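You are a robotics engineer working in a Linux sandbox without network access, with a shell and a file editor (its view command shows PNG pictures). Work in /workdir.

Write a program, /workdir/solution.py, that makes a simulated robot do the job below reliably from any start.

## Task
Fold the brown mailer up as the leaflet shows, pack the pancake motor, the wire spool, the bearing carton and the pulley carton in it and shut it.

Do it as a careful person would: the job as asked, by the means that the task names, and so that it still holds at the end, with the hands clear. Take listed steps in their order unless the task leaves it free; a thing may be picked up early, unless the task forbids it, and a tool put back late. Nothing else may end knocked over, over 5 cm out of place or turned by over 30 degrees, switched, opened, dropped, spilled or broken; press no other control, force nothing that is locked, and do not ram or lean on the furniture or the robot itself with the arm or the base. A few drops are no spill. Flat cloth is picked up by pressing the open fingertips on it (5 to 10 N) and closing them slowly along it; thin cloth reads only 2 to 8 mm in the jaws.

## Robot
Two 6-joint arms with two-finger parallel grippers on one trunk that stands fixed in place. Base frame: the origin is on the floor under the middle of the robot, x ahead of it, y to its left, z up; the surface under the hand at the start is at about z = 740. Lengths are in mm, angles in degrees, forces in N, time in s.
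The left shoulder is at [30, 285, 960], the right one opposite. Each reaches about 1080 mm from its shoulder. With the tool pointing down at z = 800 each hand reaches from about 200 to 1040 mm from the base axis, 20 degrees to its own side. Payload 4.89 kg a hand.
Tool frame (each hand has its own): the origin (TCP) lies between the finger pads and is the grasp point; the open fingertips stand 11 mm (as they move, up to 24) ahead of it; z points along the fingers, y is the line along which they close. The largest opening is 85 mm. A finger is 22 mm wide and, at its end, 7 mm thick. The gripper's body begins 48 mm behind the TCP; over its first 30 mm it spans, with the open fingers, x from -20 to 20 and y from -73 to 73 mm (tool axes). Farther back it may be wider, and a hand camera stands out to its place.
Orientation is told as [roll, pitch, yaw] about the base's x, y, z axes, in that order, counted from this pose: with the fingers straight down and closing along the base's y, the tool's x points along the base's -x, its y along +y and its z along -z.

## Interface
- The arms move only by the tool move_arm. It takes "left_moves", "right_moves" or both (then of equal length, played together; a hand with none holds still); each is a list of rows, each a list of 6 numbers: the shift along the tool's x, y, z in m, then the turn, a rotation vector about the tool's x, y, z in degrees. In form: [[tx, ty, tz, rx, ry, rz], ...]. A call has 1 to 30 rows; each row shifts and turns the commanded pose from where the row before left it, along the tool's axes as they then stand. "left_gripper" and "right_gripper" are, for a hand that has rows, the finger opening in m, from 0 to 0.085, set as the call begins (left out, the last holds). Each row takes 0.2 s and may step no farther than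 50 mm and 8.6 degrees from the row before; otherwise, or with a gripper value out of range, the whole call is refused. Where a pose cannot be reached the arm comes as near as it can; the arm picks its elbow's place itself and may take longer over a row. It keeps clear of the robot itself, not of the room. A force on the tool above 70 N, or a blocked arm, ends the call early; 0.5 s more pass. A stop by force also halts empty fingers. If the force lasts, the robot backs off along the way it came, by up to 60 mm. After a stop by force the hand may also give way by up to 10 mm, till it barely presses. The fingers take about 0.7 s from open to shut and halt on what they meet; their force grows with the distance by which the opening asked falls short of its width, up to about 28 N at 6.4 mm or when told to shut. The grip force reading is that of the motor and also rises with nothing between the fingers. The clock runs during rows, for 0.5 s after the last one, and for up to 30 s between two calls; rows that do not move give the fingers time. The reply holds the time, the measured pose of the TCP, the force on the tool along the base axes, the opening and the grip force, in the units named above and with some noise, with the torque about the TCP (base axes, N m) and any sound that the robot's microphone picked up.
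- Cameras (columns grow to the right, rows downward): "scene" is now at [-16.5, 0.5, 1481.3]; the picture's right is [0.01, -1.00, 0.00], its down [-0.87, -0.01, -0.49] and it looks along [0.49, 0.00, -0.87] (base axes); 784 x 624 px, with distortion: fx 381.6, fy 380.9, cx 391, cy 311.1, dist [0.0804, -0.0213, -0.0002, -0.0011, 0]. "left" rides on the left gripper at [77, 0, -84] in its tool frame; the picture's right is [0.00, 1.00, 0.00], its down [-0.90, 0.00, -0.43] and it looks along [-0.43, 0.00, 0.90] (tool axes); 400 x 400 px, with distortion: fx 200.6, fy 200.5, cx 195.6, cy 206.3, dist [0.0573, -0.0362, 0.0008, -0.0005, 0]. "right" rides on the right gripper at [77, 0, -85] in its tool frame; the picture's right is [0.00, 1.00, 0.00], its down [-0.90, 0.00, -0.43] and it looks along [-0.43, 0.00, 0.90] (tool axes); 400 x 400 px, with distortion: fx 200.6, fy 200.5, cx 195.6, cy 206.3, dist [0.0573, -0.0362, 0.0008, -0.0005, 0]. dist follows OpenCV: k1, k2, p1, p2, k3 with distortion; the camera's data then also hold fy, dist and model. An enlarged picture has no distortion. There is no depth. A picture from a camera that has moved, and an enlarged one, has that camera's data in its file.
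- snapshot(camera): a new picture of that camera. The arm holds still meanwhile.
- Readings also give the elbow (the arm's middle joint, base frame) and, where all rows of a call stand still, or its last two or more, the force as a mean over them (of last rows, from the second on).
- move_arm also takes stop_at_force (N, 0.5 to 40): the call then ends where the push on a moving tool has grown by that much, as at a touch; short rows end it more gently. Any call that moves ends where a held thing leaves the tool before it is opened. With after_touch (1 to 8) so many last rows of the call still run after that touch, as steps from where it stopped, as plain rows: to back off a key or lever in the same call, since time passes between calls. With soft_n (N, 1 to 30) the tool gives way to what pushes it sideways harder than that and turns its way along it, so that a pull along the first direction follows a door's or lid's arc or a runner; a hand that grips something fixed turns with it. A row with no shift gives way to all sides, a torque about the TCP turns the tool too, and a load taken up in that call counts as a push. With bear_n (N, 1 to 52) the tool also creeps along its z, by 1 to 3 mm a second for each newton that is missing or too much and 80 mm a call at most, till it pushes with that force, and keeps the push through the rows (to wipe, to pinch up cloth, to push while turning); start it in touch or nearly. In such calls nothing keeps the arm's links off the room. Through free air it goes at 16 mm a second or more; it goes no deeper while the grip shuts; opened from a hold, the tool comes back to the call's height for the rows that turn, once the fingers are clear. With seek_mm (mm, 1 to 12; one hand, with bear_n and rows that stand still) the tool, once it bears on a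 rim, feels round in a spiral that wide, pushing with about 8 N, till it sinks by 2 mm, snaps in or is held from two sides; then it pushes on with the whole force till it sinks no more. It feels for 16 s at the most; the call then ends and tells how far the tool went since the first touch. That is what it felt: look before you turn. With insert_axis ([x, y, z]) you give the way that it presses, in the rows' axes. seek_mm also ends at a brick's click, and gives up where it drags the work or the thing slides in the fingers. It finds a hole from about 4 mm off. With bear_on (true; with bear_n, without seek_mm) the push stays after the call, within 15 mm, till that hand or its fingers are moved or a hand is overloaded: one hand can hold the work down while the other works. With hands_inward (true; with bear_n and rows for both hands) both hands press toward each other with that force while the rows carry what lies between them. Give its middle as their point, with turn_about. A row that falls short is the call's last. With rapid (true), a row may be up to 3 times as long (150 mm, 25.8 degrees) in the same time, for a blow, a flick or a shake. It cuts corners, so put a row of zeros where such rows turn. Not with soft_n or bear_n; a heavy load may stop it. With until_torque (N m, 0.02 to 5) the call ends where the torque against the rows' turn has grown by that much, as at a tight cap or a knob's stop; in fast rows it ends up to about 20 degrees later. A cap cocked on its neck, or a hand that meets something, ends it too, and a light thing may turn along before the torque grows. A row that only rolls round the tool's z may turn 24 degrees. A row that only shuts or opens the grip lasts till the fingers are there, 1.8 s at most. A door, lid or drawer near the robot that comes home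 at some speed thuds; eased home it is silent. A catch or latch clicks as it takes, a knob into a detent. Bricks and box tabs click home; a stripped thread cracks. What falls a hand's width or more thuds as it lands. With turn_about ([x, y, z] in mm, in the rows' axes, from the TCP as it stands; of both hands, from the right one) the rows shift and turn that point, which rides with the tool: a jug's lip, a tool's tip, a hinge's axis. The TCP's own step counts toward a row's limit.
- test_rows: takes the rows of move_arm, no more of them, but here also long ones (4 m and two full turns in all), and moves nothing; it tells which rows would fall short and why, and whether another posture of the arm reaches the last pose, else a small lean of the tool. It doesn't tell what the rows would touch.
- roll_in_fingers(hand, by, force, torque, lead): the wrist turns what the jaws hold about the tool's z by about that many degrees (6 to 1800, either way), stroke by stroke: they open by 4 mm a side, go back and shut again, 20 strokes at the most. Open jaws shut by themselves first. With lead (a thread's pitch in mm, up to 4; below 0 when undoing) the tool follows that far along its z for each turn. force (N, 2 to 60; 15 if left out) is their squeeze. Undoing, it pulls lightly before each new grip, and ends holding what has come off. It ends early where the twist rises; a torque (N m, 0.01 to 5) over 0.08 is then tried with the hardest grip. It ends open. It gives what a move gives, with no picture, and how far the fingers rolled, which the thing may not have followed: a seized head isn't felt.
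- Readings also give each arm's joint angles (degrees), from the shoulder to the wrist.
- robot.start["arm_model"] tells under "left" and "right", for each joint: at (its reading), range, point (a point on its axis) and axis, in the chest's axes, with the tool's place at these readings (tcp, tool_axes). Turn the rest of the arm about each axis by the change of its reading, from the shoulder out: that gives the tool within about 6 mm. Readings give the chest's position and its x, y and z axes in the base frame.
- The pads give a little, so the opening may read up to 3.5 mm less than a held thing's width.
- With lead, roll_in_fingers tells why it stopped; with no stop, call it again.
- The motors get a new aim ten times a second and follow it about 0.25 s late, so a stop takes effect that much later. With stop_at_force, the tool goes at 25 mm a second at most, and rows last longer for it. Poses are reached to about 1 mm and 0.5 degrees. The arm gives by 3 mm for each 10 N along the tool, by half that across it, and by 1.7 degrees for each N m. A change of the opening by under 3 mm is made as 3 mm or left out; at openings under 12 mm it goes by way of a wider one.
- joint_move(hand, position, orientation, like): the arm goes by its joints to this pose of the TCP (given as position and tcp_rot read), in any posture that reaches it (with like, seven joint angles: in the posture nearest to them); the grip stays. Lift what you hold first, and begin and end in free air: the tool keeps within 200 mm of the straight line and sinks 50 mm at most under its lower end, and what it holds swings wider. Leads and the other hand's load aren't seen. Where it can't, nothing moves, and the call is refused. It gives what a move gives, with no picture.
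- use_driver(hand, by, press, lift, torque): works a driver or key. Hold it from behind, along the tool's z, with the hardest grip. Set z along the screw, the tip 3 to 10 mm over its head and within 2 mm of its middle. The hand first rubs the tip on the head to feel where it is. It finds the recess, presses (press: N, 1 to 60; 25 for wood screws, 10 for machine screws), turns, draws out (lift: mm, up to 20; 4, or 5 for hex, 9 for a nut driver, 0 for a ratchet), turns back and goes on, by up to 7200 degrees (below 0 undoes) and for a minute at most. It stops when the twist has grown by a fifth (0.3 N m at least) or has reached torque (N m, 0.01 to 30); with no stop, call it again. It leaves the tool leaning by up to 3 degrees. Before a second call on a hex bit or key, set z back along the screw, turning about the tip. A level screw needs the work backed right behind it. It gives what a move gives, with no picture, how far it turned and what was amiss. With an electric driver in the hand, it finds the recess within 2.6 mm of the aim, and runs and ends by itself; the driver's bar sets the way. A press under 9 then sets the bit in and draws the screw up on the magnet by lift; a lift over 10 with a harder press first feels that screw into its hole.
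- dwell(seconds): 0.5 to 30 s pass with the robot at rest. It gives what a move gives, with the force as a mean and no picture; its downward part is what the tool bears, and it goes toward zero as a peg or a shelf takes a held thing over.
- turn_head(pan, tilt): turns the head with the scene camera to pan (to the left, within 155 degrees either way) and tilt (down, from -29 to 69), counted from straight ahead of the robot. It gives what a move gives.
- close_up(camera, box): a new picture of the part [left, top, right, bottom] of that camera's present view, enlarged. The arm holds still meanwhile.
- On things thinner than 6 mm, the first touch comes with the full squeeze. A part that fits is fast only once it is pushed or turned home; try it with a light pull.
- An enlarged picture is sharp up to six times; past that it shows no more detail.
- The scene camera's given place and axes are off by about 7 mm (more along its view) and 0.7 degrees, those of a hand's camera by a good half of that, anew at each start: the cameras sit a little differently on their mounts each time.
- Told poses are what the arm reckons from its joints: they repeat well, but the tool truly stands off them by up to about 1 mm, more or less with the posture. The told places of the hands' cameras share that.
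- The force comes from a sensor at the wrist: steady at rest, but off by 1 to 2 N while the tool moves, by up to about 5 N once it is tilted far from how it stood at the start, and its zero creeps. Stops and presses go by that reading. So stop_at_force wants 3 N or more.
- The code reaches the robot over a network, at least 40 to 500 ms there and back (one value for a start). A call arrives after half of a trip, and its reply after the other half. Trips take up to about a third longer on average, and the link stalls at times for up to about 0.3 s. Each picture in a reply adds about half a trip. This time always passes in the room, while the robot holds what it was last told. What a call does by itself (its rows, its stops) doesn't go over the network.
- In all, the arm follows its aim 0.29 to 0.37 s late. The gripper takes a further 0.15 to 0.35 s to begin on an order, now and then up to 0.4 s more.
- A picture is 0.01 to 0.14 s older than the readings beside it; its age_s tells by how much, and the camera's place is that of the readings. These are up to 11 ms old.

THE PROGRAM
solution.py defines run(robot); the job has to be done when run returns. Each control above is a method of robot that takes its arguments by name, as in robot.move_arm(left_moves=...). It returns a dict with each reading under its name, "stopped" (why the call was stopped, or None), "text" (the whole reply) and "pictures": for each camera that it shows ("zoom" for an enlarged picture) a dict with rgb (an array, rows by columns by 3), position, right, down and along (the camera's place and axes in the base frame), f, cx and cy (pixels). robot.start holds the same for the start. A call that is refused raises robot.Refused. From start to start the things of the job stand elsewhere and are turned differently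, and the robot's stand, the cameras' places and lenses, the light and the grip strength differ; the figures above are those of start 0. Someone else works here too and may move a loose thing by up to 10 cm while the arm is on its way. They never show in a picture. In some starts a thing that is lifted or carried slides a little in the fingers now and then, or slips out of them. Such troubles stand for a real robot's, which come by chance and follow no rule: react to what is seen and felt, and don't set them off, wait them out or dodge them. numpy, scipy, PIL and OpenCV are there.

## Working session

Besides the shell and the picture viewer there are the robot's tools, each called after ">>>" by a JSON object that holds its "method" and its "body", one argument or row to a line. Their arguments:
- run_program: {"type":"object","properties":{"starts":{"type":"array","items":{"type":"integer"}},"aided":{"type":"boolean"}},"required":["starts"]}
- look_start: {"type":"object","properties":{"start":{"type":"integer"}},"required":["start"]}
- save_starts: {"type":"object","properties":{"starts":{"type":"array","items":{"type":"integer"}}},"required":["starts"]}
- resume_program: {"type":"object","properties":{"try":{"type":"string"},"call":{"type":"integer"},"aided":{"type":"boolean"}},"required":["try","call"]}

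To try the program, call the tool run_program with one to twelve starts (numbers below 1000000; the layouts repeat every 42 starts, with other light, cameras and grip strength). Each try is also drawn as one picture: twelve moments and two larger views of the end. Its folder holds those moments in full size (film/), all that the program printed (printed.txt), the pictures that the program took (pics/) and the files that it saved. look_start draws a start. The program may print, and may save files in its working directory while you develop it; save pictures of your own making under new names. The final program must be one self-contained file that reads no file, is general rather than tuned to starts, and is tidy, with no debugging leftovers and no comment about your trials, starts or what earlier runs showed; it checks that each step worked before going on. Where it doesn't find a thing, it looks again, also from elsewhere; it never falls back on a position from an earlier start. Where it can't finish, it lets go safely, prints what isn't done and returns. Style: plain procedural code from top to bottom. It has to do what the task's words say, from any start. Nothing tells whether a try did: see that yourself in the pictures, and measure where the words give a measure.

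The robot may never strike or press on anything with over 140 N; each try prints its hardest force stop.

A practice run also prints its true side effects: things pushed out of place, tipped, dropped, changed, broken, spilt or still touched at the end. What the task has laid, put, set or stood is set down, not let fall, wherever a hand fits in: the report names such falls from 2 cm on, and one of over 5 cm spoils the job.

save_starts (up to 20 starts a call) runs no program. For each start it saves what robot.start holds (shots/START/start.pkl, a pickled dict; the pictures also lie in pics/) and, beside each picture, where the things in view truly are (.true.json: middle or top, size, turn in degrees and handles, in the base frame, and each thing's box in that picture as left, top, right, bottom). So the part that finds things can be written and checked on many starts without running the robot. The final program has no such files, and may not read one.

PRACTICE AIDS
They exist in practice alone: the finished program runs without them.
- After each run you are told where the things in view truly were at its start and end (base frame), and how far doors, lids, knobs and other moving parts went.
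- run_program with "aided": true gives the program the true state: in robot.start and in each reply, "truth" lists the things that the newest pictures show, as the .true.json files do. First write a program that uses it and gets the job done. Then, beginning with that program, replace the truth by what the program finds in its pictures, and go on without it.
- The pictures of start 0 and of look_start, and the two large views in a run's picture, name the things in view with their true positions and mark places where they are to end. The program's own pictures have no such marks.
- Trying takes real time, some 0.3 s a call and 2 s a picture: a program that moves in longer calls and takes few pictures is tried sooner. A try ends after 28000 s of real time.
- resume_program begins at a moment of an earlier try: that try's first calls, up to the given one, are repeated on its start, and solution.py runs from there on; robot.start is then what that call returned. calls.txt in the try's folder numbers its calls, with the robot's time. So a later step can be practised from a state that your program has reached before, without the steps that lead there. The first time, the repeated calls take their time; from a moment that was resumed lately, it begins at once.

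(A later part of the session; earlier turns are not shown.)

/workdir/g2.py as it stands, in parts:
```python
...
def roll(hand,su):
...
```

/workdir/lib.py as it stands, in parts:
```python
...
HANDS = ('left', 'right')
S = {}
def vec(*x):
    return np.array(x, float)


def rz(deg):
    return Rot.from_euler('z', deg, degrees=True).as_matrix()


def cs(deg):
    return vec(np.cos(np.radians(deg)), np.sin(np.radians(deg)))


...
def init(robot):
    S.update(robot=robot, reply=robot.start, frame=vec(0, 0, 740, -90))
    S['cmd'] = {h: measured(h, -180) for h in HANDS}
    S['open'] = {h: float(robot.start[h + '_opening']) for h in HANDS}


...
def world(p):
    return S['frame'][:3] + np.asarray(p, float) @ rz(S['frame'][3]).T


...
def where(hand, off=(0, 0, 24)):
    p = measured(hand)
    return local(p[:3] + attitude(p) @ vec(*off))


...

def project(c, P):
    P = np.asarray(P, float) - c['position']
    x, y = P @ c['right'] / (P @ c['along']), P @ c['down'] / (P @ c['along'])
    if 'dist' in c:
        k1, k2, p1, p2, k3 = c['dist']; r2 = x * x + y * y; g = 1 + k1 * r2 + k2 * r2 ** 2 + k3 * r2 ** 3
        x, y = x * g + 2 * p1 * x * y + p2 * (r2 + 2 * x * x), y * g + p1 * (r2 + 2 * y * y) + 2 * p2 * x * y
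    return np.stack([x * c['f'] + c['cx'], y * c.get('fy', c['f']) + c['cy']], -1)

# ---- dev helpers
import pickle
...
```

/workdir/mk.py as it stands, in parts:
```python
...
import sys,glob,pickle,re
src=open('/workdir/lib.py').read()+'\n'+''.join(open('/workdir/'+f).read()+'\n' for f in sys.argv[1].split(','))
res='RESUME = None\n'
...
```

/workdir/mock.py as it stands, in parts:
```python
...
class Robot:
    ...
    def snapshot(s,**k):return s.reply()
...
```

View /workdir/runs/029_start0/film.png

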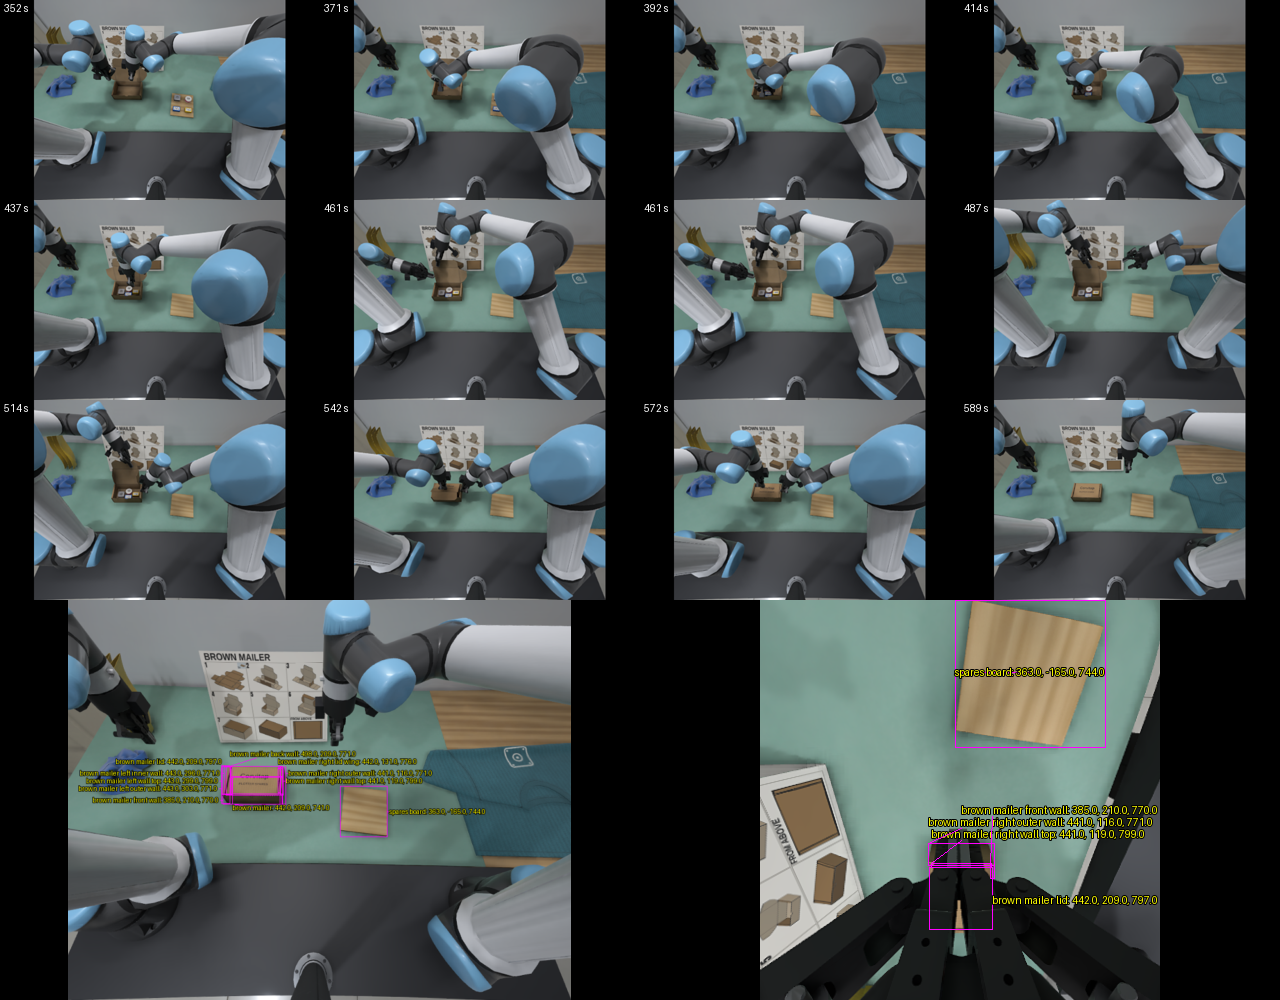

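View /workdir/tmp/s.png

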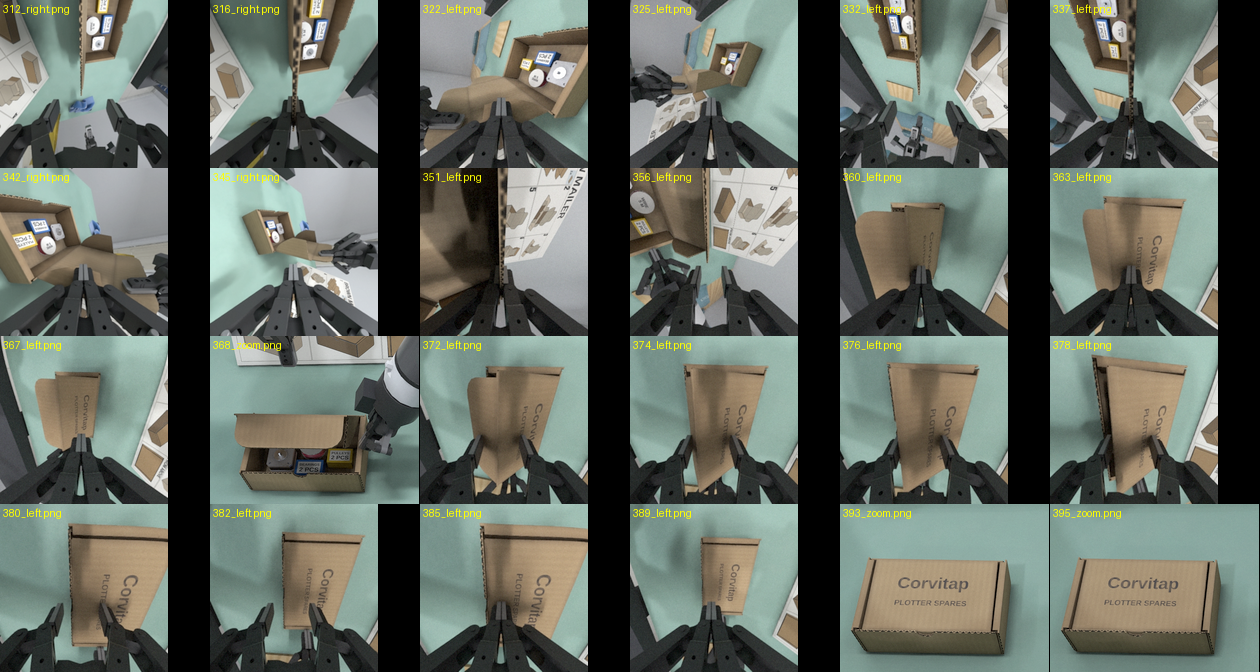

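```bash
cd /workdir && python3 - <<'E'
import json,pickle,numpy as np
for n in range(20):
    T={t['name']:t for t in json.load(open(f'shots/{n}/pics/000_scene.true.json'))['things']}
    s=pickle.load(open(f'shots/{n}/start.pkl','rb'))
    m=T.get('brown mailer',{}); lf=T.get('mailer leaflet',{}); b=T.get('spares board',{})
    print(n,m.get('centre'),m.get('yaw'),'leaf',lf.get('centre'),lf.get('yaw'),'board',b.get('centre'),b.get('yaw'),np.round(s['left_position']),np.round(s['right_position']),np.round(s['left_tcp_rot']),np.round(s['right_tcp_rot']))
print(s.keys()); print({k:v for k,v in s['pictures']['left'].items() if k!='rgb'})
print(m)
E
cat runs/029_start0/pics/389_left.json; ls runs/029_start0/pics | head
```

```text
0 [360.0, 152.0, 741.0] -83.0 leaf [758.0, 172.0, 873.0] -88.0 board None None [ 591.  166. 1027.] [ 617. -292. 1064.] [0. 0. 0.] [ 0.  0. -0.]
1 [363.0, 155.0, 741.0] -115.0 leaf [765.0, 143.0, 873.0] -90.0 board [359.0, -182.0, 744.0] -91.0 [ 609.  166. 1081.] [ 526. -296.  985.] [0. 0. 0.] [0. 0. 0.]
2 [334.0, 206.0, 741.0] -108.0 leaf [787.0, 164.0, 873.0] -85.0 board None None [ 582.  187. 1053.] [ 617. -277. 1044.] [0. 0. 0.] [0. 0. 0.]
3 [377.0, 165.0, 741.0] -108.0 leaf [755.0, 155.0, 873.0] -92.0 board None None [567. 235. 979.] [ 579. -235.  999.] [-0.  0. -0.] [0. 0. 0.]
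4 [359.0, 172.0, 741.0] -78.0 leaf [754.0, 148.0, 873.0] -80.0 board None None [ 520.  210. 1050.] [ 709. -363. 1000.] [-0. -0.  0.] [-0. -0.  0.]
5 [308.0, 211.0, 741.0] -94.0 leaf [742.0, 199.0, 873.0] -79.0 board [399.0, -199.0, 744.0] -109.0 [ 543.  138. 1078.] [ 519. -211.  999.] [0. 0. 0.] [0. 0. 0.]
6 [306.0, 207.0, 741.0] -87.0 leaf [788.0, 177.0, 873.0] -100.0 board [362.0, -159.0, 744.0] -94.0 [ 520.  211. 1080.] [ 531. -179. 1039.] [0. 0. 0.] [0. 0. 0.]
7 [385.0, 189.0, 741.0] -75.0 leaf [773.0, 155.0, 873.0] -88.0 board None None [ 533.  172. 1080.] [ 713. -283. 1003.] [0. 0. 0.] [0. 0. 0.]
8 [366.0, 163.0, 741.0] -123.0 leaf [788.0, 155.0, 873.0] -91.0 board None None [ 545.  131. 1042.] [ 628. -299. 1021.] [0. 0. 0.] [0. 0. 0.]
9 [306.0, 135.0, 741.0] -101.0 leaf [754.0, 188.0, 873.0] -86.0 board [396.0, -171.0, 744.0] -80.0 [ 547.  123. 1048.] [ 513. -225. 1001.] [-0.  0.  0.] [0. 0. 0.]
10 [320.0, 206.0, 741.0] -77.0 leaf [743.0, 200.0, 873.0] -82.0 board [383.0, -179.0, 744.0] -91.0 [ 632.  277. 1057.] [ 649. -277. 1081.] [0. 0. 0.] [0. 0. 0.]
11 [300.0, 125.0, 741.0] -75.0 leaf [787.0, 162.0, 873.0] -91.0 board [359.0, -175.0, 744.0] -72.0 [ 541.  146. 1071.] [ 653. -282.  964.] [0. 0. 0.] [0. 0. 0.]
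12 [330.0, 216.0, 741.0] -65.0 leaf [754.0, 180.0, 873.0] -89.0 board None None [ 534.  168. 1009.] [ 626. -209.  995.] [0. 0. 0.] [0. 0. 0.]
13 [296.0, 191.0, 741.0] -87.0 leaf [785.0, 156.0, 873.0] -105.0 board [347.0, -180.0, 744.0] -89.0 [ 571.  242. 1054.] [ 594. -226. 1080.] [0. 0. 0.] [0. 0. 0.]
14 [296.0, 108.0, 741.0] -98.0 leaf [758.0, 194.0, 873.0] -100.0 board [374.0, -203.0, 744.0] -77.0 [ 653.  139. 1030.] [ 558. -452. 1067.] [ 0. -0.  0.] [0. 0. 0.]
15 [334.0, 154.0, 741.0] -77.0 leaf [755.0, 158.0, 873.0] -88.0 board [384.0, -171.0, 744.0] -82.0 [ 635.  222. 1012.] [ 558. -238. 1000.] [0. 0. 0.] [0. 0. 0.]
16 [319.0, 134.0, 741.0] -84.0 leaf [789.0, 166.0, 873.0] -94.0 board None None [ 544.  134. 1035.] [ 659. -336. 1068.] [ 0.  0. -0.] [0. 0. 0.]
17 [382.0, 129.0, 741.0] -121.0 leaf [768.0, 152.0, 873.0] -95.0 board [387.0, -201.0, 744.0] -56.0 [ 632.  179. 1071.] [ 597. -434.  997.] [0. 0. 0.] [0. 0. 0.]
18 [299.0, 180.0, 741.0] -90.0 leaf [774.0, 174.0, 873.0] -88.0 board [381.0, -182.0, 744.0] -89.0 [ 540.  151. 1064.] [ 527. -322. 1017.] [0. 0. 0.] [0. 0. 0.]
19 [360.0, 179.0, 741.0] -113.0 leaf [753.0, 180.0, 873.0] -99.0 board None None [ 548.  119. 1079.] [ 662. -366. 1025.] [0. 0. 0.] [-0. -0.  0.]
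dict_keys(['stopped', 'text', 'time_s', 'left_position', 'left_tcp_rot', 'left_contact_force', 'left_torque', 'left_opening', 'left_grasp_force', 'left_joint angles', 'left_elbow', 'right_position', 'right_tcp_rot', 'right_contact_force', 'right_torque', 'right_opening', 'right_grasp_force', 'right_joint angles', 'right_elbow', 'chest position', 'chest axes', 'head pan, tilt', 'pictures', 'arm_model'])
{'position': array([ 472.9,  119.1, 1163. ]), 'right': array([-0.001 ,  1.    , -0.0023]), 'down': array([0.9028, 0.0018, 0.43  ]), 'along': array([ 0.43  , -0.0016, -0.9028]), 'f': 200.6, 'cx': 195.6, 'cy': 206.3, 'fy': 200.5, 'dist': array([ 0.0573, -0.0362,  0.0008, -0.0005,  0.    ]), 'model': 'radial', 'age_s': 0.047}
{'name': 'brown mailer', 'centre': [360.0, 179.0, 741.0], 'size': [186.0, 113.0, 3.0], 'yaw': -113.0, 'tilt': 0, 'foot_top_z': [740.0, 743.0], 'box': [303, 316, 380, 375]}
{"position": [404.4, 282.8, 993.7], "right": [0.9998, 0.0178, 0.0019], "down": [0.0152, -0.9042, 0.427], "along": [0.0094, -0.4269, -0.9043], "f": 200.6, "cx": 195.6, "cy": 206.3, "fy": 200.5, "dist": [0.0573, -0.0362, 0.0008, -0.0005, 0], "model": "radial", "age_s": 0.033}312_right.json
312_right.png
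316_right.json
316_right.png
322_left.json
322_left.png
325_left.json
325_left.png
332_left.json
332_left.png
```

```bash
cd /workdir && python3 - <<'E'
from PIL import Image
W=Image.new('RGB',(392*4,312*3))
for i,n in enumerate([1,2,3,4,5,7,9,11,13,15,17,19]):
    W.paste(Image.open(f'shots/{n}/pics/000_scene.png').convert('RGB').resize((392,312),Image.LANCZOS),((i%4)*392,(i//4)*312))
W.save('tmp/s.png')
E
```

```text
(no output)
```

View /workdir/tmp/s.png

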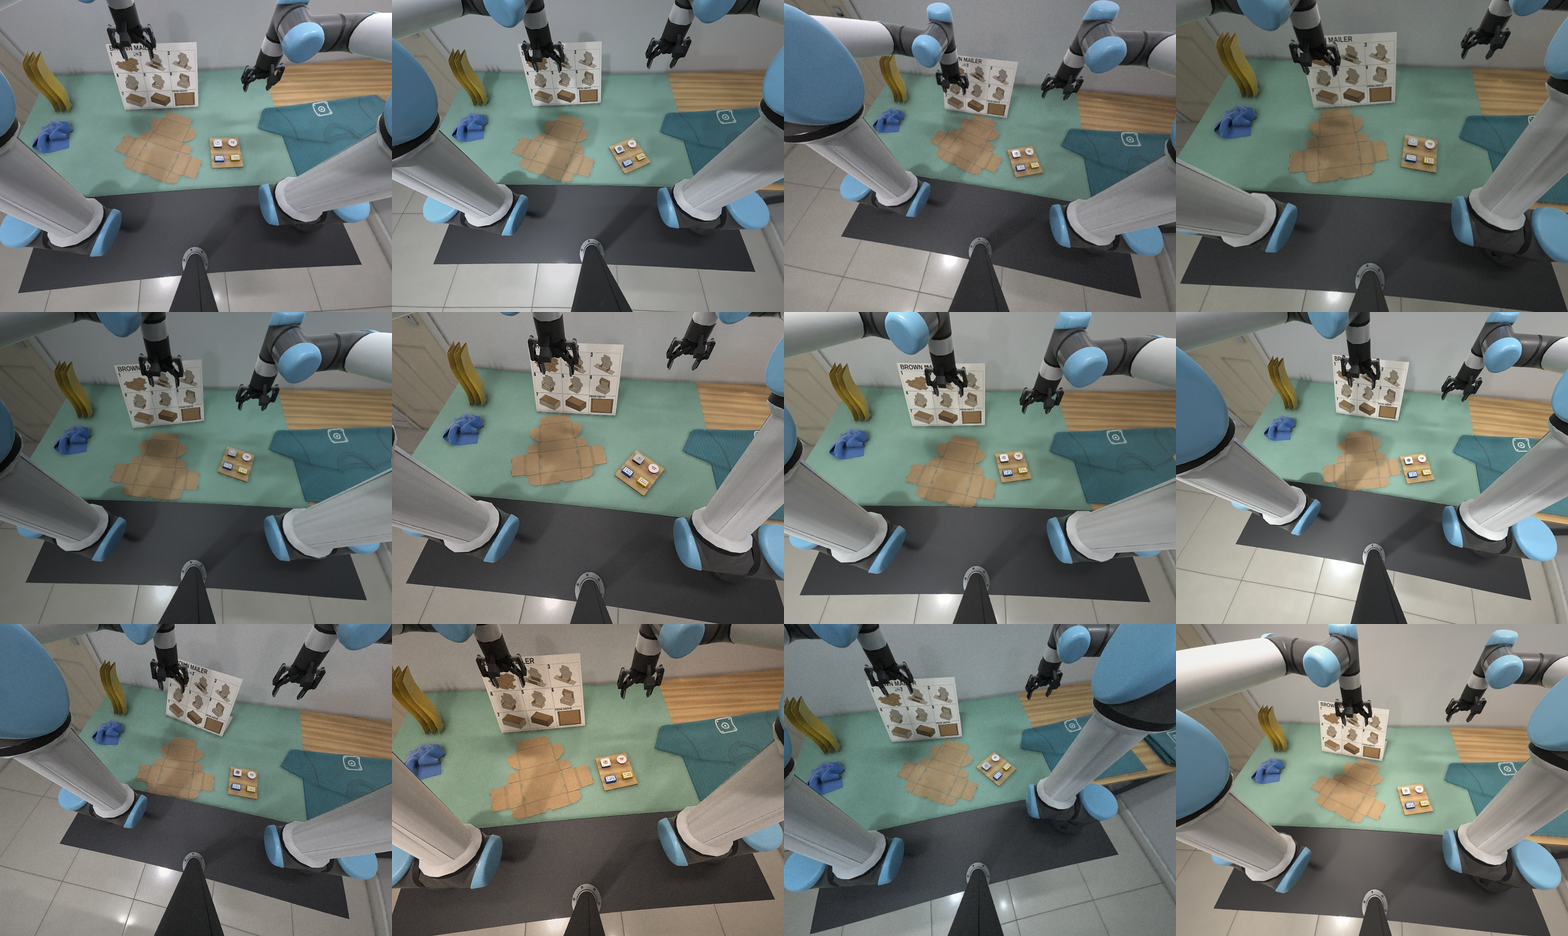

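```bash
cd /workdir && python3 - <<'E'
import pickle,numpy as np,json,cv2
from lib import *
for n in range(20):
    s=pickle.load(open(f'shots/{n}/start.pkl','rb'))
    T={t['name']:t for t in json.load(open(f'shots/{n}/pics/000_scene.true.json'))['things']}
    m=T['brown mailer']; S['frame']=vec(*m['centre'][:2],740,m['yaw'])
    out=f'{n:2d}'
    for c in ('scene','left'):
        p=s['pictures'][c]; im=cv2.GaussianBlur(p['rgb'].astype(np.float32),(0,0),1.5)+4
        x=np.log(im[...,0]/im[...,1]); y=np.log(im[...,2]/im[...,1])
        def val(P):
            q=np.round(project(p,world(P))).astype(int); ok=(q>=0).all(1)&(q[:,0]<im.shape[1])&(q[:,1]<im.shape[0]); q=q[ok]
            return (np.median(x[q[:,1],q[:,0]]),np.median(y[q[:,1],q[:,0]]),np.median(im[q[:,1],q[:,0],1])) if len(q) else (np.nan,)*3
        a=val([(u,v,3) for u in (-60,-30,0,30,60) for v in (0,40,80,120,160,200)]); b=val([(u,v,0) for u in (-190,-175,175,190) for v in (100,130,160,190,220)])
        out+=f' | {c} card {a[0]:.2f} {a[1]:.2f} {a[2]:.0f} mat {b[0]:.2f} {b[1]:.2f} {b[2]:.0f} d {a[0]-b[0]:.2f} {a[1]-b[1]:.2f}'
    print(out)
E
ls runs/00[2-5]_start0/pics | head -60
```

```text
 0 | scene card 0.15 -0.23 108 mat -0.27 -0.07 131 d 0.42 -0.16 | left card 0.16 -0.25 113 mat -0.24 -0.08 142 d 0.41 -0.17
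 1 | scene card 0.16 -0.22 144 mat -0.22 -0.06 144 d 0.37 -0.16 | left card 0.14 -0.20 162 mat -0.24 -0.06 149 d 0.38 -0.14
 2 | scene card 0.14 -0.23 127 mat -0.24 -0.06 151 d 0.38 -0.17 | left card 0.10 -0.23 143 mat -0.27 -0.06 180 d 0.38 -0.17
 3 | scene card 0.18 -0.24 120 mat -0.23 -0.08 136 d 0.41 -0.17 | left card 0.13 -0.23 147 mat -0.27 -0.07 135 d 0.40 -0.16
 4 | scene card 0.16 -0.29 102 mat -0.25 -0.11 137 d 0.41 -0.17 | left card 0.18 -0.28 121 mat -0.22 -0.10 164 d 0.40 -0.18
 5 | scene card 0.14 -0.26 99 mat -0.27 -0.09 121 d 0.41 -0.17 | left card 0.21 -0.31 101 mat -0.20 -0.13 136 d 0.40 -0.18
 6 | scene card 0.15 -0.29 127 mat -0.23 -0.11 165 d 0.39 -0.17 | left card 0.10 -0.26 132 mat -0.27 -0.09 168 d 0.38 -0.18
 7 | scene card 0.20 -0.28 118 mat -0.21 -0.10 151 d 0.40 -0.18 | left card 0.14 -0.26 117 mat -0.25 -0.08 150 d 0.39 -0.18
 8 | scene card 0.15 -0.26 162 mat -0.22 -0.10 202 d 0.37 -0.16 | left card 0.11 -0.24 170 mat -0.25 -0.07 219 d 0.36 -0.16
 9 | scene card 0.17 -0.28 128 mat -0.23 -0.12 140 d 0.40 -0.17 | left card 0.16 -0.27 124 mat -0.24 -0.10 152 d 0.39 -0.18
10 | scene card 0.08 -0.20 157 mat -0.30 -0.04 177 d 0.38 -0.16 | left card 0.17 -0.25 168 mat -0.19 -0.10 193 d 0.37 -0.16
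11 | scene card 0.16 -0.27 130 mat -0.22 -0.09 167 d 0.39 -0.18 | left card 0.22 -0.31 124 mat -0.15 -0.13 165 d 0.37 -0.18
12 | scene card 0.15 -0.27 131 mat -0.24 -0.10 175 d 0.39 -0.17 | left card 0.14 -0.25 143 mat -0.24 -0.08 188 d 0.38 -0.17
13 | scene card 0.19 -0.25 116 mat -0.23 -0.09 136 d 0.42 -0.16 | left card 0.18 -0.25 120 mat -0.22 -0.08 147 d 0.40 -0.18
14 | scene card 0.11 -0.23 120 mat -0.28 -0.06 143 d 0.39 -0.17 | left card 0.14 -0.25 134 mat -0.24 -0.07 159 d 0.38 -0.17
15 | scene card 0.25 -0.35 142 mat -0.13 -0.17 161 d 0.38 -0.18 | left card 0.20 -0.32 155 mat -0.16 -0.15 171 d 0.36 -0.18
16 | scene card 0.17 -0.31 157 mat -0.20 -0.14 188 d 0.38 -0.17 | left card 0.16 -0.33 135 mat -0.22 -0.15 169 d 0.38 -0.18
17 | scene card 0.12 -0.25 141 mat -0.26 -0.09 123 d 0.38 -0.16 | left card 0.09 -0.24 148 mat -0.30 -0.08 126 d 0.39 -0.16
18 | scene card 0.12 -0.24 132 mat -0.27 -0.07 162 d 0.39 -0.17 | left card 0.17 -0.27 135 mat -0.21 -0.10 171 d 0.37 -0.17
19 | scene card 0.21 -0.31 139 mat -0.16 -0.14 194 d 0.36 -0.18 | left card 0.21 -0.30 153 mat -0.16 -0.13 211 d 0.36 -0.17
runs/002_start0/pics:
000_left.json
000_left.png
000_right.json
000_right.png
000_scene.json
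000_scene.png
002_zoom.json
002_zoom.png
003_zoom.json
003_zoom.png
004_zoom.json
004_zoom.png
005_zoom.json
005_zoom.png
006_zoom.json
006_zoom.png
007_zoom.json
007_zoom.png
008_zoom.json
008_zoom.png
009_zoom.json
009_zoom.png
010_zoom.json
010_zoom.png
011_zoom.json
011_zoom.png
012_zoom.json
012_zoom.png
013_zoom.json
013_zoom.png

runs/003_start0/pics:
000_left.json
000_left.png
000_right.json
000_right.png
000_scene.json
000_scene.png
022_zoom.json
022_zoom.png
026_zoom.json
026_zoom.png
031_zoom.json
031_zoom.png
034_zoom.json
034_zoom.png
037_zoom.json
037_zoom.png
040_zoom.json
040_zoom.png
041_right.json
041_right.png
042_left.json
042_left.png

runs/004_start0/pics:
000_left.json
000_left.png
000_right.json
```

View /workdir/tmp/rect.png

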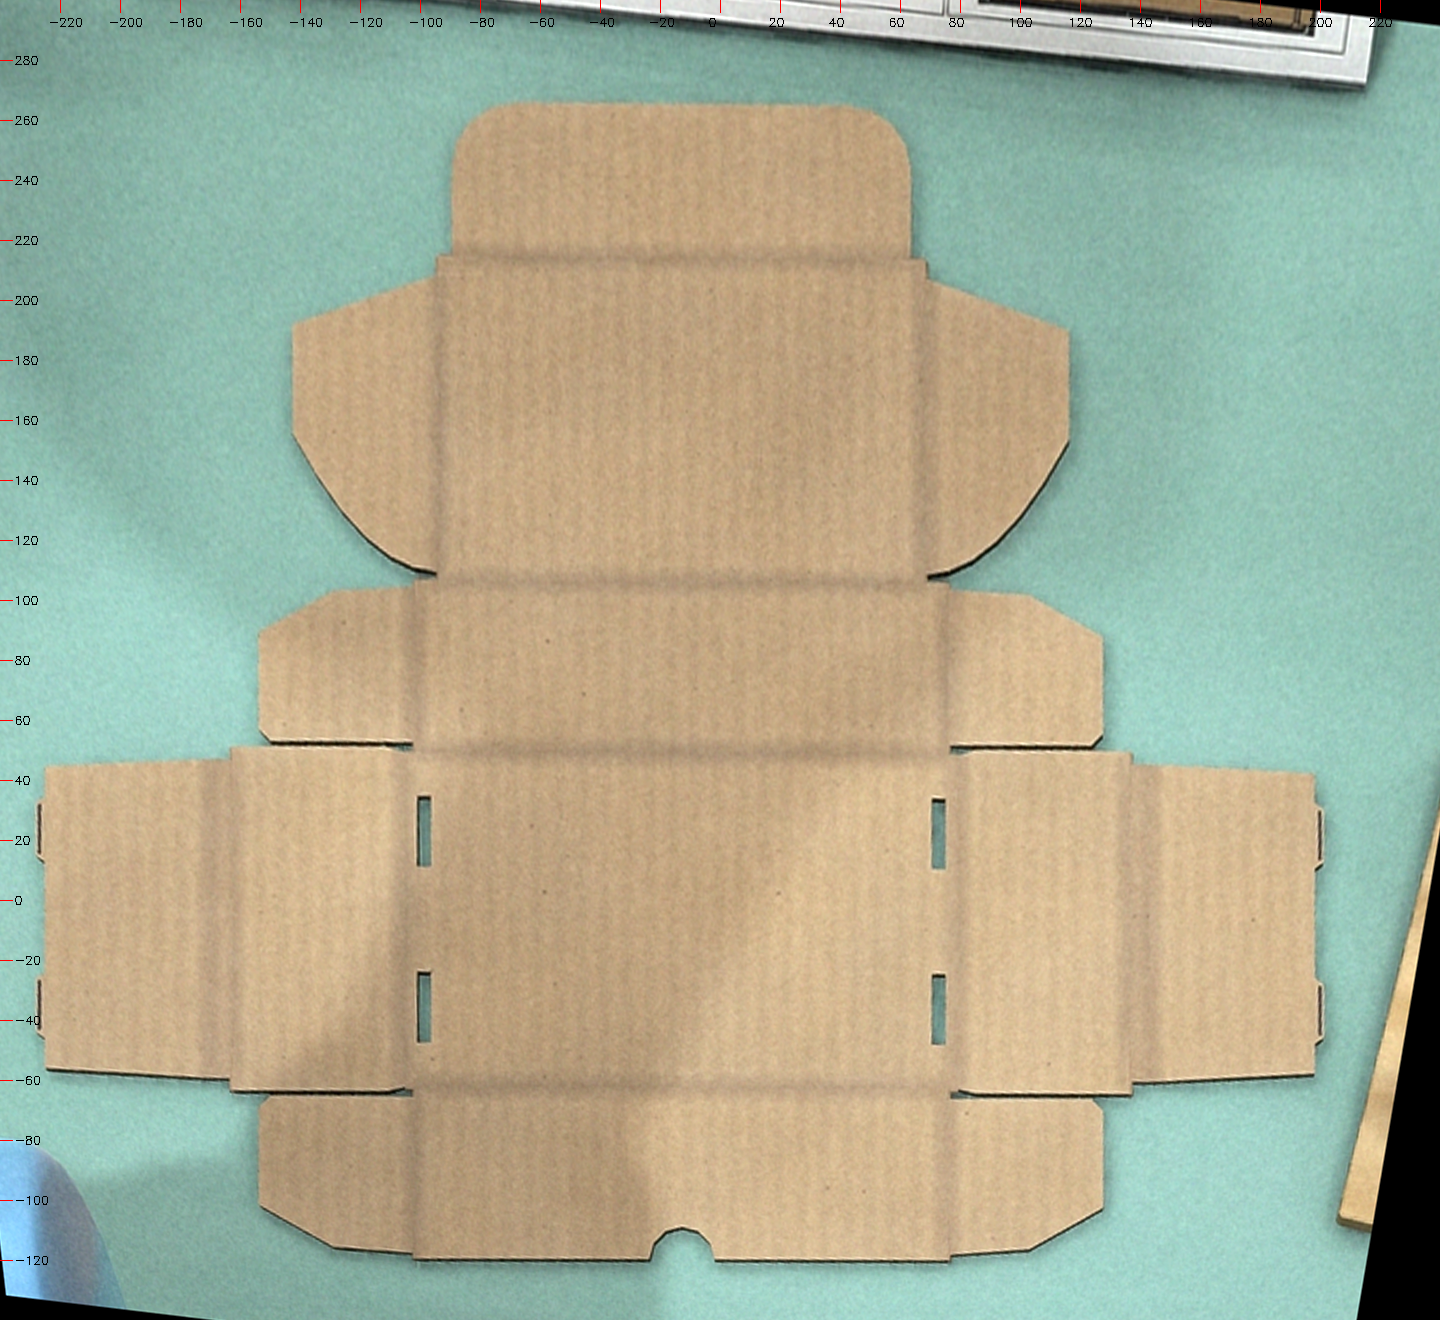

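```bash
cd /workdir && python3 - <<'E'
from PIL import Image
import glob
fs=sorted(glob.glob('runs/028_start0/pics/*right.png'))
W=Image.new('RGB',(400*4,400*2))
for i,k in enumerate([0,1,4,7,10,3,11,12]):
    W.paste(Image.open(fs[k]).convert('RGB'),((i%4)*400,(i//4)*400))
W.save('tmp/s.png')
E
```

```text
(no output)
```

View /workdir/tmp/s.png

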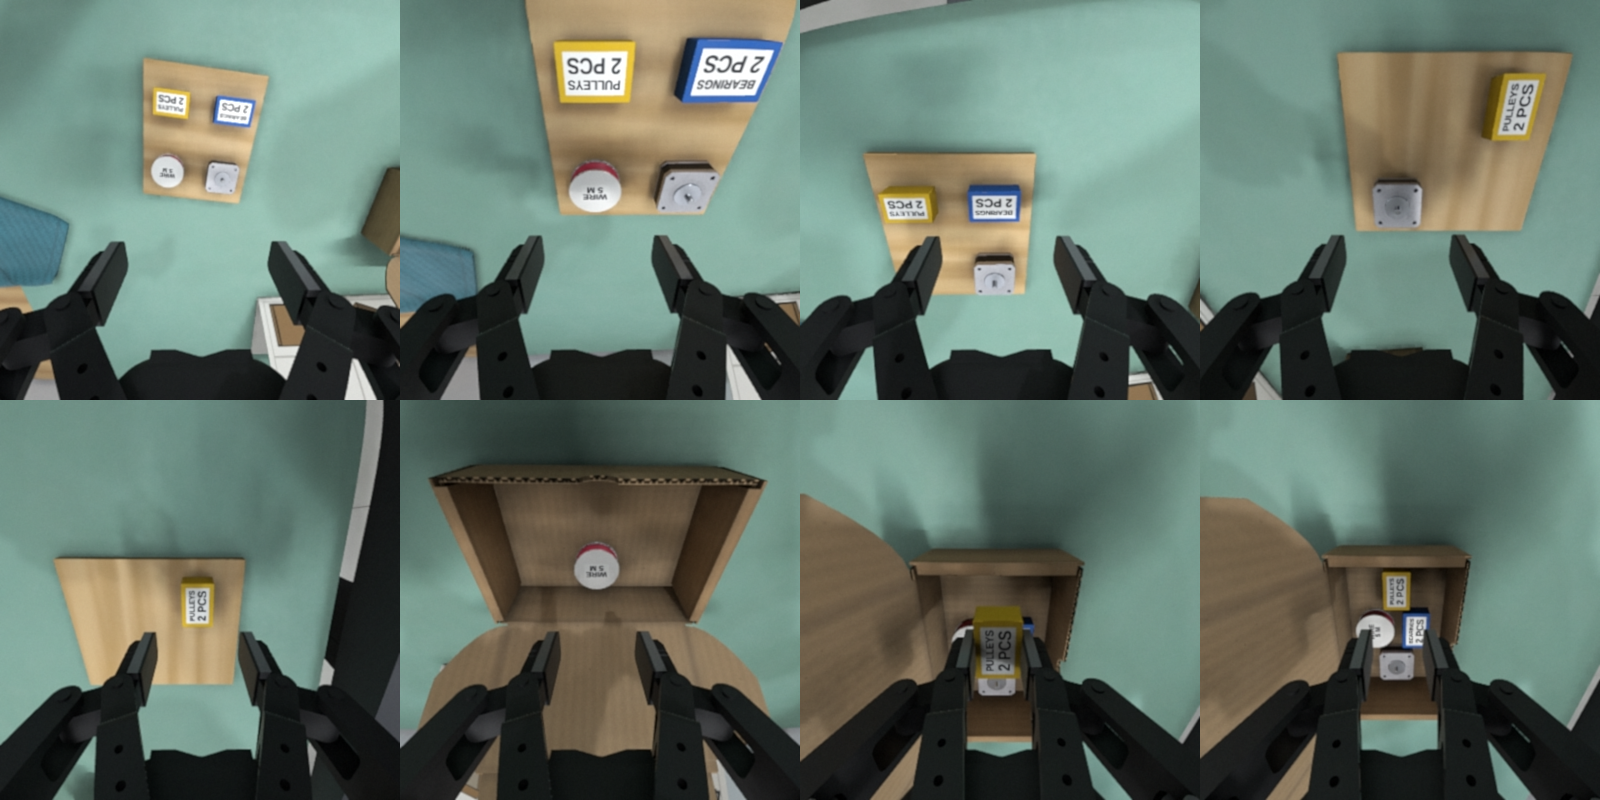

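```bash
cd /workdir && cat > v.py <<'E'
import cv2
from scipy.ndimage import map_coordinates
from scipy.optimize import least_squares
L, R = 'left', 'right'
SIDE = {L: -1, R: 1}


def mirrored(half):
    return half + [(-u, v) for u, v in half[::-1]]


# name: panel it hangs on, a point of the crease, direction away from the crease, outline on the flat blank
PANELS = {
    'base': (None, (0, 0), 0, mirrored([(93.3, -56.5), (93.3, 56.5)])),
    'front': ('base', (0, -56.5), -90, mirrored([(90, -114.5), (90, -56.5)])),
    'back': ('base', (0, 56.5), 90, mirrored([(90, 56.5), (90, 114.5)])),
    'lid': ('back', (0, 114.5), 90, mirrored([(82, 114.5), (82, 224)])),
    'tuck': ('lid', (0, 224), 90, mirrored([(77, 224), (77, 254), (71, 269), (56, 276)])),
}
EAR = [(90, 58), (138, 58), (142, 62), (142, 98), (117, 111), (90, 113)]
for side, su in SIDE.items():
    for name, parent, crease, outline in (
            ('front ear', 'front', 90, [(u, -v) for u, v in EAR]),
            ('back ear', 'back', 90, EAR),
            ('wing', 'lid', 82, [(82, 116.5), (97, 120), (110, 129), (120, 141), (131, 161), (131, 199), (82, 217)]),
            ('outer', 'base', 93.3, [(93.3, -57.5), (151.3, -57.5), (151.3, 57.5), (93.3, 57.5)]),
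            ('top', side + ' outer', 151.3, [(151.3, -54), (158, -54), (158, 54), (151.3, 54)]),
            ('inner', side + ' top', 158, [(158, -54), (213.5, -51), (213.5, 51), (158, 54)])):
        PANELS[f'{side} {name}'] = (parent, (su * crease, 0), 90 - 90 * su, [(su * u, v) for u, v in outline])


def outline_samples():
    """Points along every panel's outline: their places, the direction of the edge, and the panel's number."""
    points, tangents, owners = [], [], []
    for number, (_, _, _, outline) in enumerate(PANELS.values()):
        corners = np.array(outline, float)
        for a, b in zip(corners, np.roll(corners, -1, axis=0)):
            length = np.linalg.norm(b - a)
            count = max(1, int(length / 6))
            for k in range(count):
                points.append(a + (b - a) * (k + .5) / count)
                tangents.append((b - a) / length)
                owners.append(number)
    return np.array(points), np.array(tangents), np.array(owners)


POINTS, TANGENTS, OWNERS = outline_samples()


def placed(state, points, owners):
    """Where points (u, v, height over the card's middle) of the flat blank lie in the base frame."""
    turns, shifts = {None: rz(state['yaw'])}, {None: vec(state['x'], state['y'], TABLE + 1.5)}
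    for name, (parent, crease, out, _) in PANELS.items():
        fold = turned(vec(*cs(out - 90), 0), state.get(name, 0))
        turns[name] = turns[parent] @ fold
        shifts[name] = shifts[parent] + turns[parent] @ (vec(*crease, 0) - fold @ vec(*crease, 0))
    turns, shifts = (np.array([d[name] for name in PANELS]) for d in (turns, shifts))
    return np.einsum('nij,nj->ni', turns[owners], points) + shifts[owners]


def turned(axis, deg):
    c, s = cs(deg)
    x, y, z = axis
    return c * np.eye(3) + s * np.array([[0, -z, y], [z, 0, -x], [-y, x, 0]]) + (1 - c) * np.outer(axis, axis)


def corrected(view, fix):
    """The view with its camera moved by `fix`: a shift and a turn along the camera's own axes."""
    axes = np.array([view['right'], view['down'], view['along']])
    new = Rot.from_rotvec(fix[3:], degrees=True).as_matrix() @ axes
    return {**view, 'position': view['position'] + fix[:3] @ axes, 'right': new[0], 'down': new[1], 'along': new[2]}


def analysed(picture, camera):
    """The picture with its colours measured against those of the mat."""
    rgb = picture['rgb'].astype(np.float32)
    smooth = cv2.GaussianBlur(rgb, (0, 0), 1) + 4
    red, blue = np.log(smooth[..., 0] / smooth[..., 1]), np.log(smooth[..., 2] / smooth[..., 1])
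    green = (red < -.08) & (red > -.45) & (blue < .03) & (smooth[..., 1] > 50)
    if green.sum() > 500:
        S['tint'][camera] = np.median(red[green]), np.median(blue[green])
    tint = S['tint'].get(camera, (-.23, -.09))
    red, blue = red - tint[0], blue - tint[1]
    return {**picture, 'camera': camera, 'red': red, 'blue': blue, 'light': smooth[..., 1],
            'mat': (red < .11) & (np.abs(blue) < .14) & (smooth[..., 1] > 30),
            'card': (red > .3) & (blue < -.06) & (blue > -.6),
            'greenness': cv2.GaussianBlur(rgb[..., 1] - rgb[..., 0] * np.exp(-tint[0] - .39), (0, 0), .7)}


def sample(image, pixels, order=0):
    return map_coordinates(image.astype(np.float32), [pixels[..., 1], pixels[..., 0]], order=order)


def outline_matches(view, state, reach):
    """Points of the mailer's silhouette, with the places where the picture passes from card to mat near them."""
    faces = [np.c_[POINTS, np.full(len(POINTS), w)] for w in (-1.5, 1.5)]
    under, over = (project(view, placed(state, face, OWNERS)) for face in faces)
    ahead = project(view, placed(state, faces[1] + np.c_[TANGENTS, np.zeros(len(POINTS))], OWNERS)) - over
    seen = np.isfinite(under + over + ahead).all(axis=1)
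    normals = ahead[:, ::-1] * (1, -1) / np.linalg.norm(ahead, axis=1, keepdims=True)
    body = np.zeros(view['mat'].shape, np.uint8)
    for number in np.unique(OWNERS[seen]):
        own = seen & (OWNERS == number)
        normals[own] *= np.sign(np.sum((over[own] - over[own].mean(axis=0)) * normals[own], axis=1))[:, None]
        cv2.fillConvexPoly(body, cv2.convexHull((np.r_[under[own], over[own]] * 8).astype(np.int32)), 1, shift=3)
    upper = (np.sum((over - under) * normals, axis=1) > 0)[:, None]
    points, pixels, normals = np.where(upper, faces[1], faces[0])[seen], np.where(upper, over, under)[seen], normals[seen]
    free = (sample(body, pixels + 2 * normals) + sample(body, pixels + 4 * normals) == 0) & (sample(view['light'], pixels) > 0)
    points, pixels, normals, owners = points[free], pixels[free], normals[free], OWNERS[seen][free]
    steps = np.arange(-reach - 4, reach + 4.1, .5)
    lines = pixels[:, None] + steps[:, None] * normals[:, None]
    green, mat, card = sample(view['greenness'], lines, 1), sample(view['mat'], lines), sample(view['card'], lines)
    rise = green[:, 9:-7] - green[:, 7:-9]
    valid = (mat[:, 14:-2] > 0) & (card[:, 3:-13] + card[:, :-16] > 0)
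    valid[:, [0, -1]] = False
    best = np.argmax(rise * valid * (1 - .4 * np.abs(steps[8:-8]) / reach), axis=1).clip(1)
    rows = np.arange(len(best))
    a, b, c = (rise[rows, best + k] for k in (-1, 0, 1))
    found = valid[rows, best] & (b > 3) & (b >= np.maximum(a, c))
    offsets = steps[8:-8][best] + .25 * (c - a) / np.maximum(2 * b - a - c, 1e-3)
    edge = pixels + offsets[:, None] * normals
    shown = np.sum((mat[:, -1] + card[:, -1] > 0) & (mat[:, 0] + card[:, 0] > 0) & ((mat[:, -1] > 0) | (mat[:, 0] > 0)))
    return points[found], owners[found], edge[found], normals[found], shown


def fit(views, state, spread, calibrate=False, reaches=(14, 8, 4, 2.5)):
    """Fit the entries of `state` named in `spread` (and the cameras' mounts) to the outline in the views."""
    cameras = sorted({v['camera'] for v in views}) if calibrate else []
    start = np.r_[[state.get(k, 0) for k in spread], [f for c in cameras for f in S['fix'][c]]]
    sigma = np.r_[list(spread.values()), [4, 4, 4, .5, .5, .5] * len(cameras)]

    def unpacked(x):
        fixes = {**S['fix'], **dict(zip(cameras, x[len(spread):].reshape(-1, 6)))}
        return {**state, **dict(zip(spread, x))}, [corrected(v, fixes[v['camera']]) for v in views], fixes

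    def misses(x):
        now, seen, _ = unpacked(x)
        return np.concatenate([np.nan_to_num(np.sum((project(v, placed(now, points, owners)) - edge) * normals, axis=1))
                               for v, (points, owners, edge, normals, _) in zip(seen, matches)])

    x = start.copy()
    for reach in reaches:
        now, seen, _ = unpacked(x)
        matches = [outline_matches(v, now, reach) for v in seen]
        for _ in range(4):
            miss = misses(x)
            slopes = np.stack([(misses(x + step) - miss) * 100 for step in np.eye(len(x)) / 100], axis=1)
            weights = 1 / (1 + (miss * 4 / reach) ** 2)
            normal = slopes.T * weights @ slopes + np.diag(sigma ** -2.)
            x -= np.linalg.solve(normal, slopes.T @ (weights * miss) + (x - start) / sigma ** 2)
    now, _, fixes = unpacked(x)
    hits = np.sum(np.abs(misses(x)) < 1.2)
    doubt = dict(zip(spread, np.sqrt(np.diag(np.linalg.inv(normal)))))
    S['dbg'] = matches, misses(x), hits
    return now, fixes, hits / max(sum(m[4] for m in matches), hits, 30), doubt


def search(view, state, reach, turn):
    """The place and turn near `state` at which the mailer covers most card and least mat."""
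    view = corrected(view, S['fix'][view['camera']])
    middles = np.array([POINTS[OWNERS == n].mean(axis=0) for n in range(len(PANELS))])[OWNERS]
    inside = np.c_[POINTS + (middles - POINTS) * np.resize((.15, .6), len(POINTS))[:, None], np.zeros(len(POINTS))]
    worth = cv2.GaussianBlur(view['card'] - 2 * view['mat'].astype(np.float32), (0, 0), 2)
    steps = np.arange(-reach, reach + 1, 8)
    shifts = np.array([(dx, dy, 0) for dx in steps for dy in steps])
    best = (-np.inf, state)
    for yaw in state['yaw'] + np.arange(-turn, turn + 1, 5):
        points = placed({**state, 'yaw': yaw}, inside[::3], OWNERS[::3])
        scores = sample(worth, np.nan_to_num(project(view, points + shifts[:, None]), nan=-9)).sum(axis=1)
        if scores.max() > best[0]:
            dx, dy, _ = shifts[scores.argmax()]
            best = scores.max(), {**state, 'x': state['x'] + dx, 'y': state['y'] + dy, 'yaw': yaw}
    return best[1]


def picture(camera):
    S['reply'] = S['robot'].snapshot(camera=camera)
    return analysed(S['reply']['pictures'][camera], camera)


def adopt(state):
    S['box'] = state
    S['frame'] = vec(state['x'], state['y'], TABLE, state['yaw'])
E
python3 - <<'E'
s=open('/workdir/lib.py').read()
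a=s.index('def project(c, P):'); b=s.index('# ---- dev helpers')
s=s[:a]+'''def project(view, points):
    """Pixels of base-frame points; not a number for those far out of the picture."""
    x, y, z = (np.subtract(points, view['position']) @ view[axis] for axis in ('right', 'down', 'along'))
    z = np.where(z > np.hypot(x, y) / 1.7, z, np.nan)
    x, y = x / z, y / z
    k1, k2, p1, p2, k3 = view.get('dist', (0, 0, 0, 0, 0))
    r2 = x * x + y * y
    gain = 1 + k1 * r2 + k2 * r2 ** 2 + k3 * r2 ** 3
    x, y = x * gain + 2 * p1 * x * y + p2 * (r2 + 2 * x * x), y * gain + p1 * (r2 + 2 * y * y) + 2 * p2 * x * y
    return np.stack([x * view['f'] + view['cx'], y * view.get('fy', view['f']) + view['cy']], -1)

'''+s[b:]
s=s.replace("S = {}\n","S = {}\nTABLE = 740\n",1)
s=s.replace("frame=vec(0, 0, 740, -90))","frame=vec(0, 0, 740, -90), tint={}, fix={c: np.zeros(6) for c in ('scene', *HANDS)})")
open('/workdir/lib.py','w').write(s)
E
cat > vt.py <<'E'
import json,glob,time,sys
exec(open('/workdir/lib.py').read()); exec(open('/workdir/v.py').read())
from PIL import Image
def reset(): S.update(tint={}, fix={c: np.zeros(6) for c in ('scene', *HANDS)})
reset()
def load(f):
    p={k:(np.array(v) if isinstance(v,list) else v) for k,v in json.load(open(f[:-4]+'.json')).items()}; p['rgb']=np.array(Image.open(f).convert('RGB'))
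    c=f[:-4].split('_')[-1]; return analysed(p,c)
def overlay(view,state,k=2,reach=2.5):
    v=corrected(view,S['fix'].get(view['camera'],np.zeros(6))); im=cv2.resize(view['rgb'],None,fx=k,fy=k,interpolation=cv2.INTER_CUBIC)
    q=project(v,placed(state,np.c_[POINTS,np.zeros(len(POINTS))],OWNERS))
    for p in q[np.isfinite(q).all(1)]: cv2.circle(im,tuple(np.round((p+.5)*k-.5).astype(int).tolist()),0,(0,0,255),-1)
    pts,ow,edge,n,_=outline_matches(v,state,reach)
    for p in edge: cv2.circle(im,tuple(np.round((p+.5)*k-.5).astype(int).tolist()),1,(255,0,0),-1)
    return im
def sheet(ims,cols,f='/workdir/tmp/s.png'):
    h,w=ims[0].shape[:2]; W=np.zeros((h*((len(ims)+cols-1)//cols),w*cols,3),np.uint8)
    for i,m in enumerate(ims): W[i//cols*h:i//cols*h+h,i%cols*w:i%cols*w+w]=cv2.resize(m,(w,h))
    Image.fromarray(W).save(f)
E
python3 - <<'E'
exec(open('/workdir/vt.py').read())
for n in range(20):
    reset(); t0=time.time()
    v=load(f'shots/{n}/pics/000_scene.png'); m=[t for t in json.load(open(f'shots/{n}/pics/000_scene.true.json'))['things'] if t['name']=='brown mailer'][0]
    s=search(v,dict(x=340,y=160,yaw=-90),160,50); t1=time.time()
    s2,_,q,d=fit([v],s,dict(x=20,y=20,yaw=10),reaches=(6,3))
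    print(n,vec(s['x'],s['y'],s['yaw'])-(*m['centre'][:2],m['yaw']),vec(s2['x'],s2['y'],s2['yaw'])-(*m['centre'][:2],m['yaw']),round(q,2),S['dbg'][2],f'{t1-t0:.1f} {time.time()-t1:.1f}')
E
```

```text
0 [-4. 16. -2.] [-7.2 13.5  0.1] 0.56 121 1.2 0.0
1 [ 1. -3.  0.] [3.7 0.5 0.1] 0.51 118 1.0 0.0
2 [  6. -14.  -2.] [  1.7 -18.9  -0.1] 0.63 142 1.0 0.0
3 [11.  3. -2.] [ 6.9 -0.5 -0.1] 0.68 144 1.0 0.0
4 [13.  4. -2.] [13.7  2.5 -0. ] 0.53 113 1.0 0.0
5 [ 0.  5. -1.] [ 2.5  5.3 -0.2] 0.54 111 1.1 0.0
6 [-6.  9.  2.] [-3.3  8.8 -0.1] 0.69 145 1.1 0.0
7 [19. -5.  0.] [16.9 -5.9  0. ] 0.4 89 1.2 0.0
8 [-2.  5.  3.] [-0.5  5.9  0.3] 0.65 153 1.0 0.0
9 [ 2. 17.  1.] [ 2.3 14.4 -0.3] 0.51 107 0.9 0.0
10 [12.  2.  2.] [12.8  1.   0.3] 0.61 131 0.9 0.0
11 [ -8. -13.   0.] [-10.4 -13.4  -0.1] 0.59 109 0.8 0.0
12 [-6. -8.  0.] [-8.1 -4.3 -0. ] 0.53 119 0.9 0.0
13 [12.  9.  2.] [ 8.5 13.9  0.8] 0.47 88 0.9 0.0
14 [12.  4. -2.] [10.7  1.2 -0. ] 0.64 127 0.9 0.0
15 [ 6.  6. -3.] [ 2.5  1.8 -1.1] 0.39 92 1.0 0.0
16 [13. 18. -1.] [11.4 14.  -0.1] 0.44 103 0.9 0.0
17 [-2.  7.  1.] [-2.2  9.4 -0. ] 0.59 132 1.0 0.0
18 [1. 4. 0.] [-0.4  1.   0.3] 0.61 119 0.9 0.0
19 [-12. -11.   3.] [-9.5 -7.5  1. ] 0.6 129 0.9 0.0
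```

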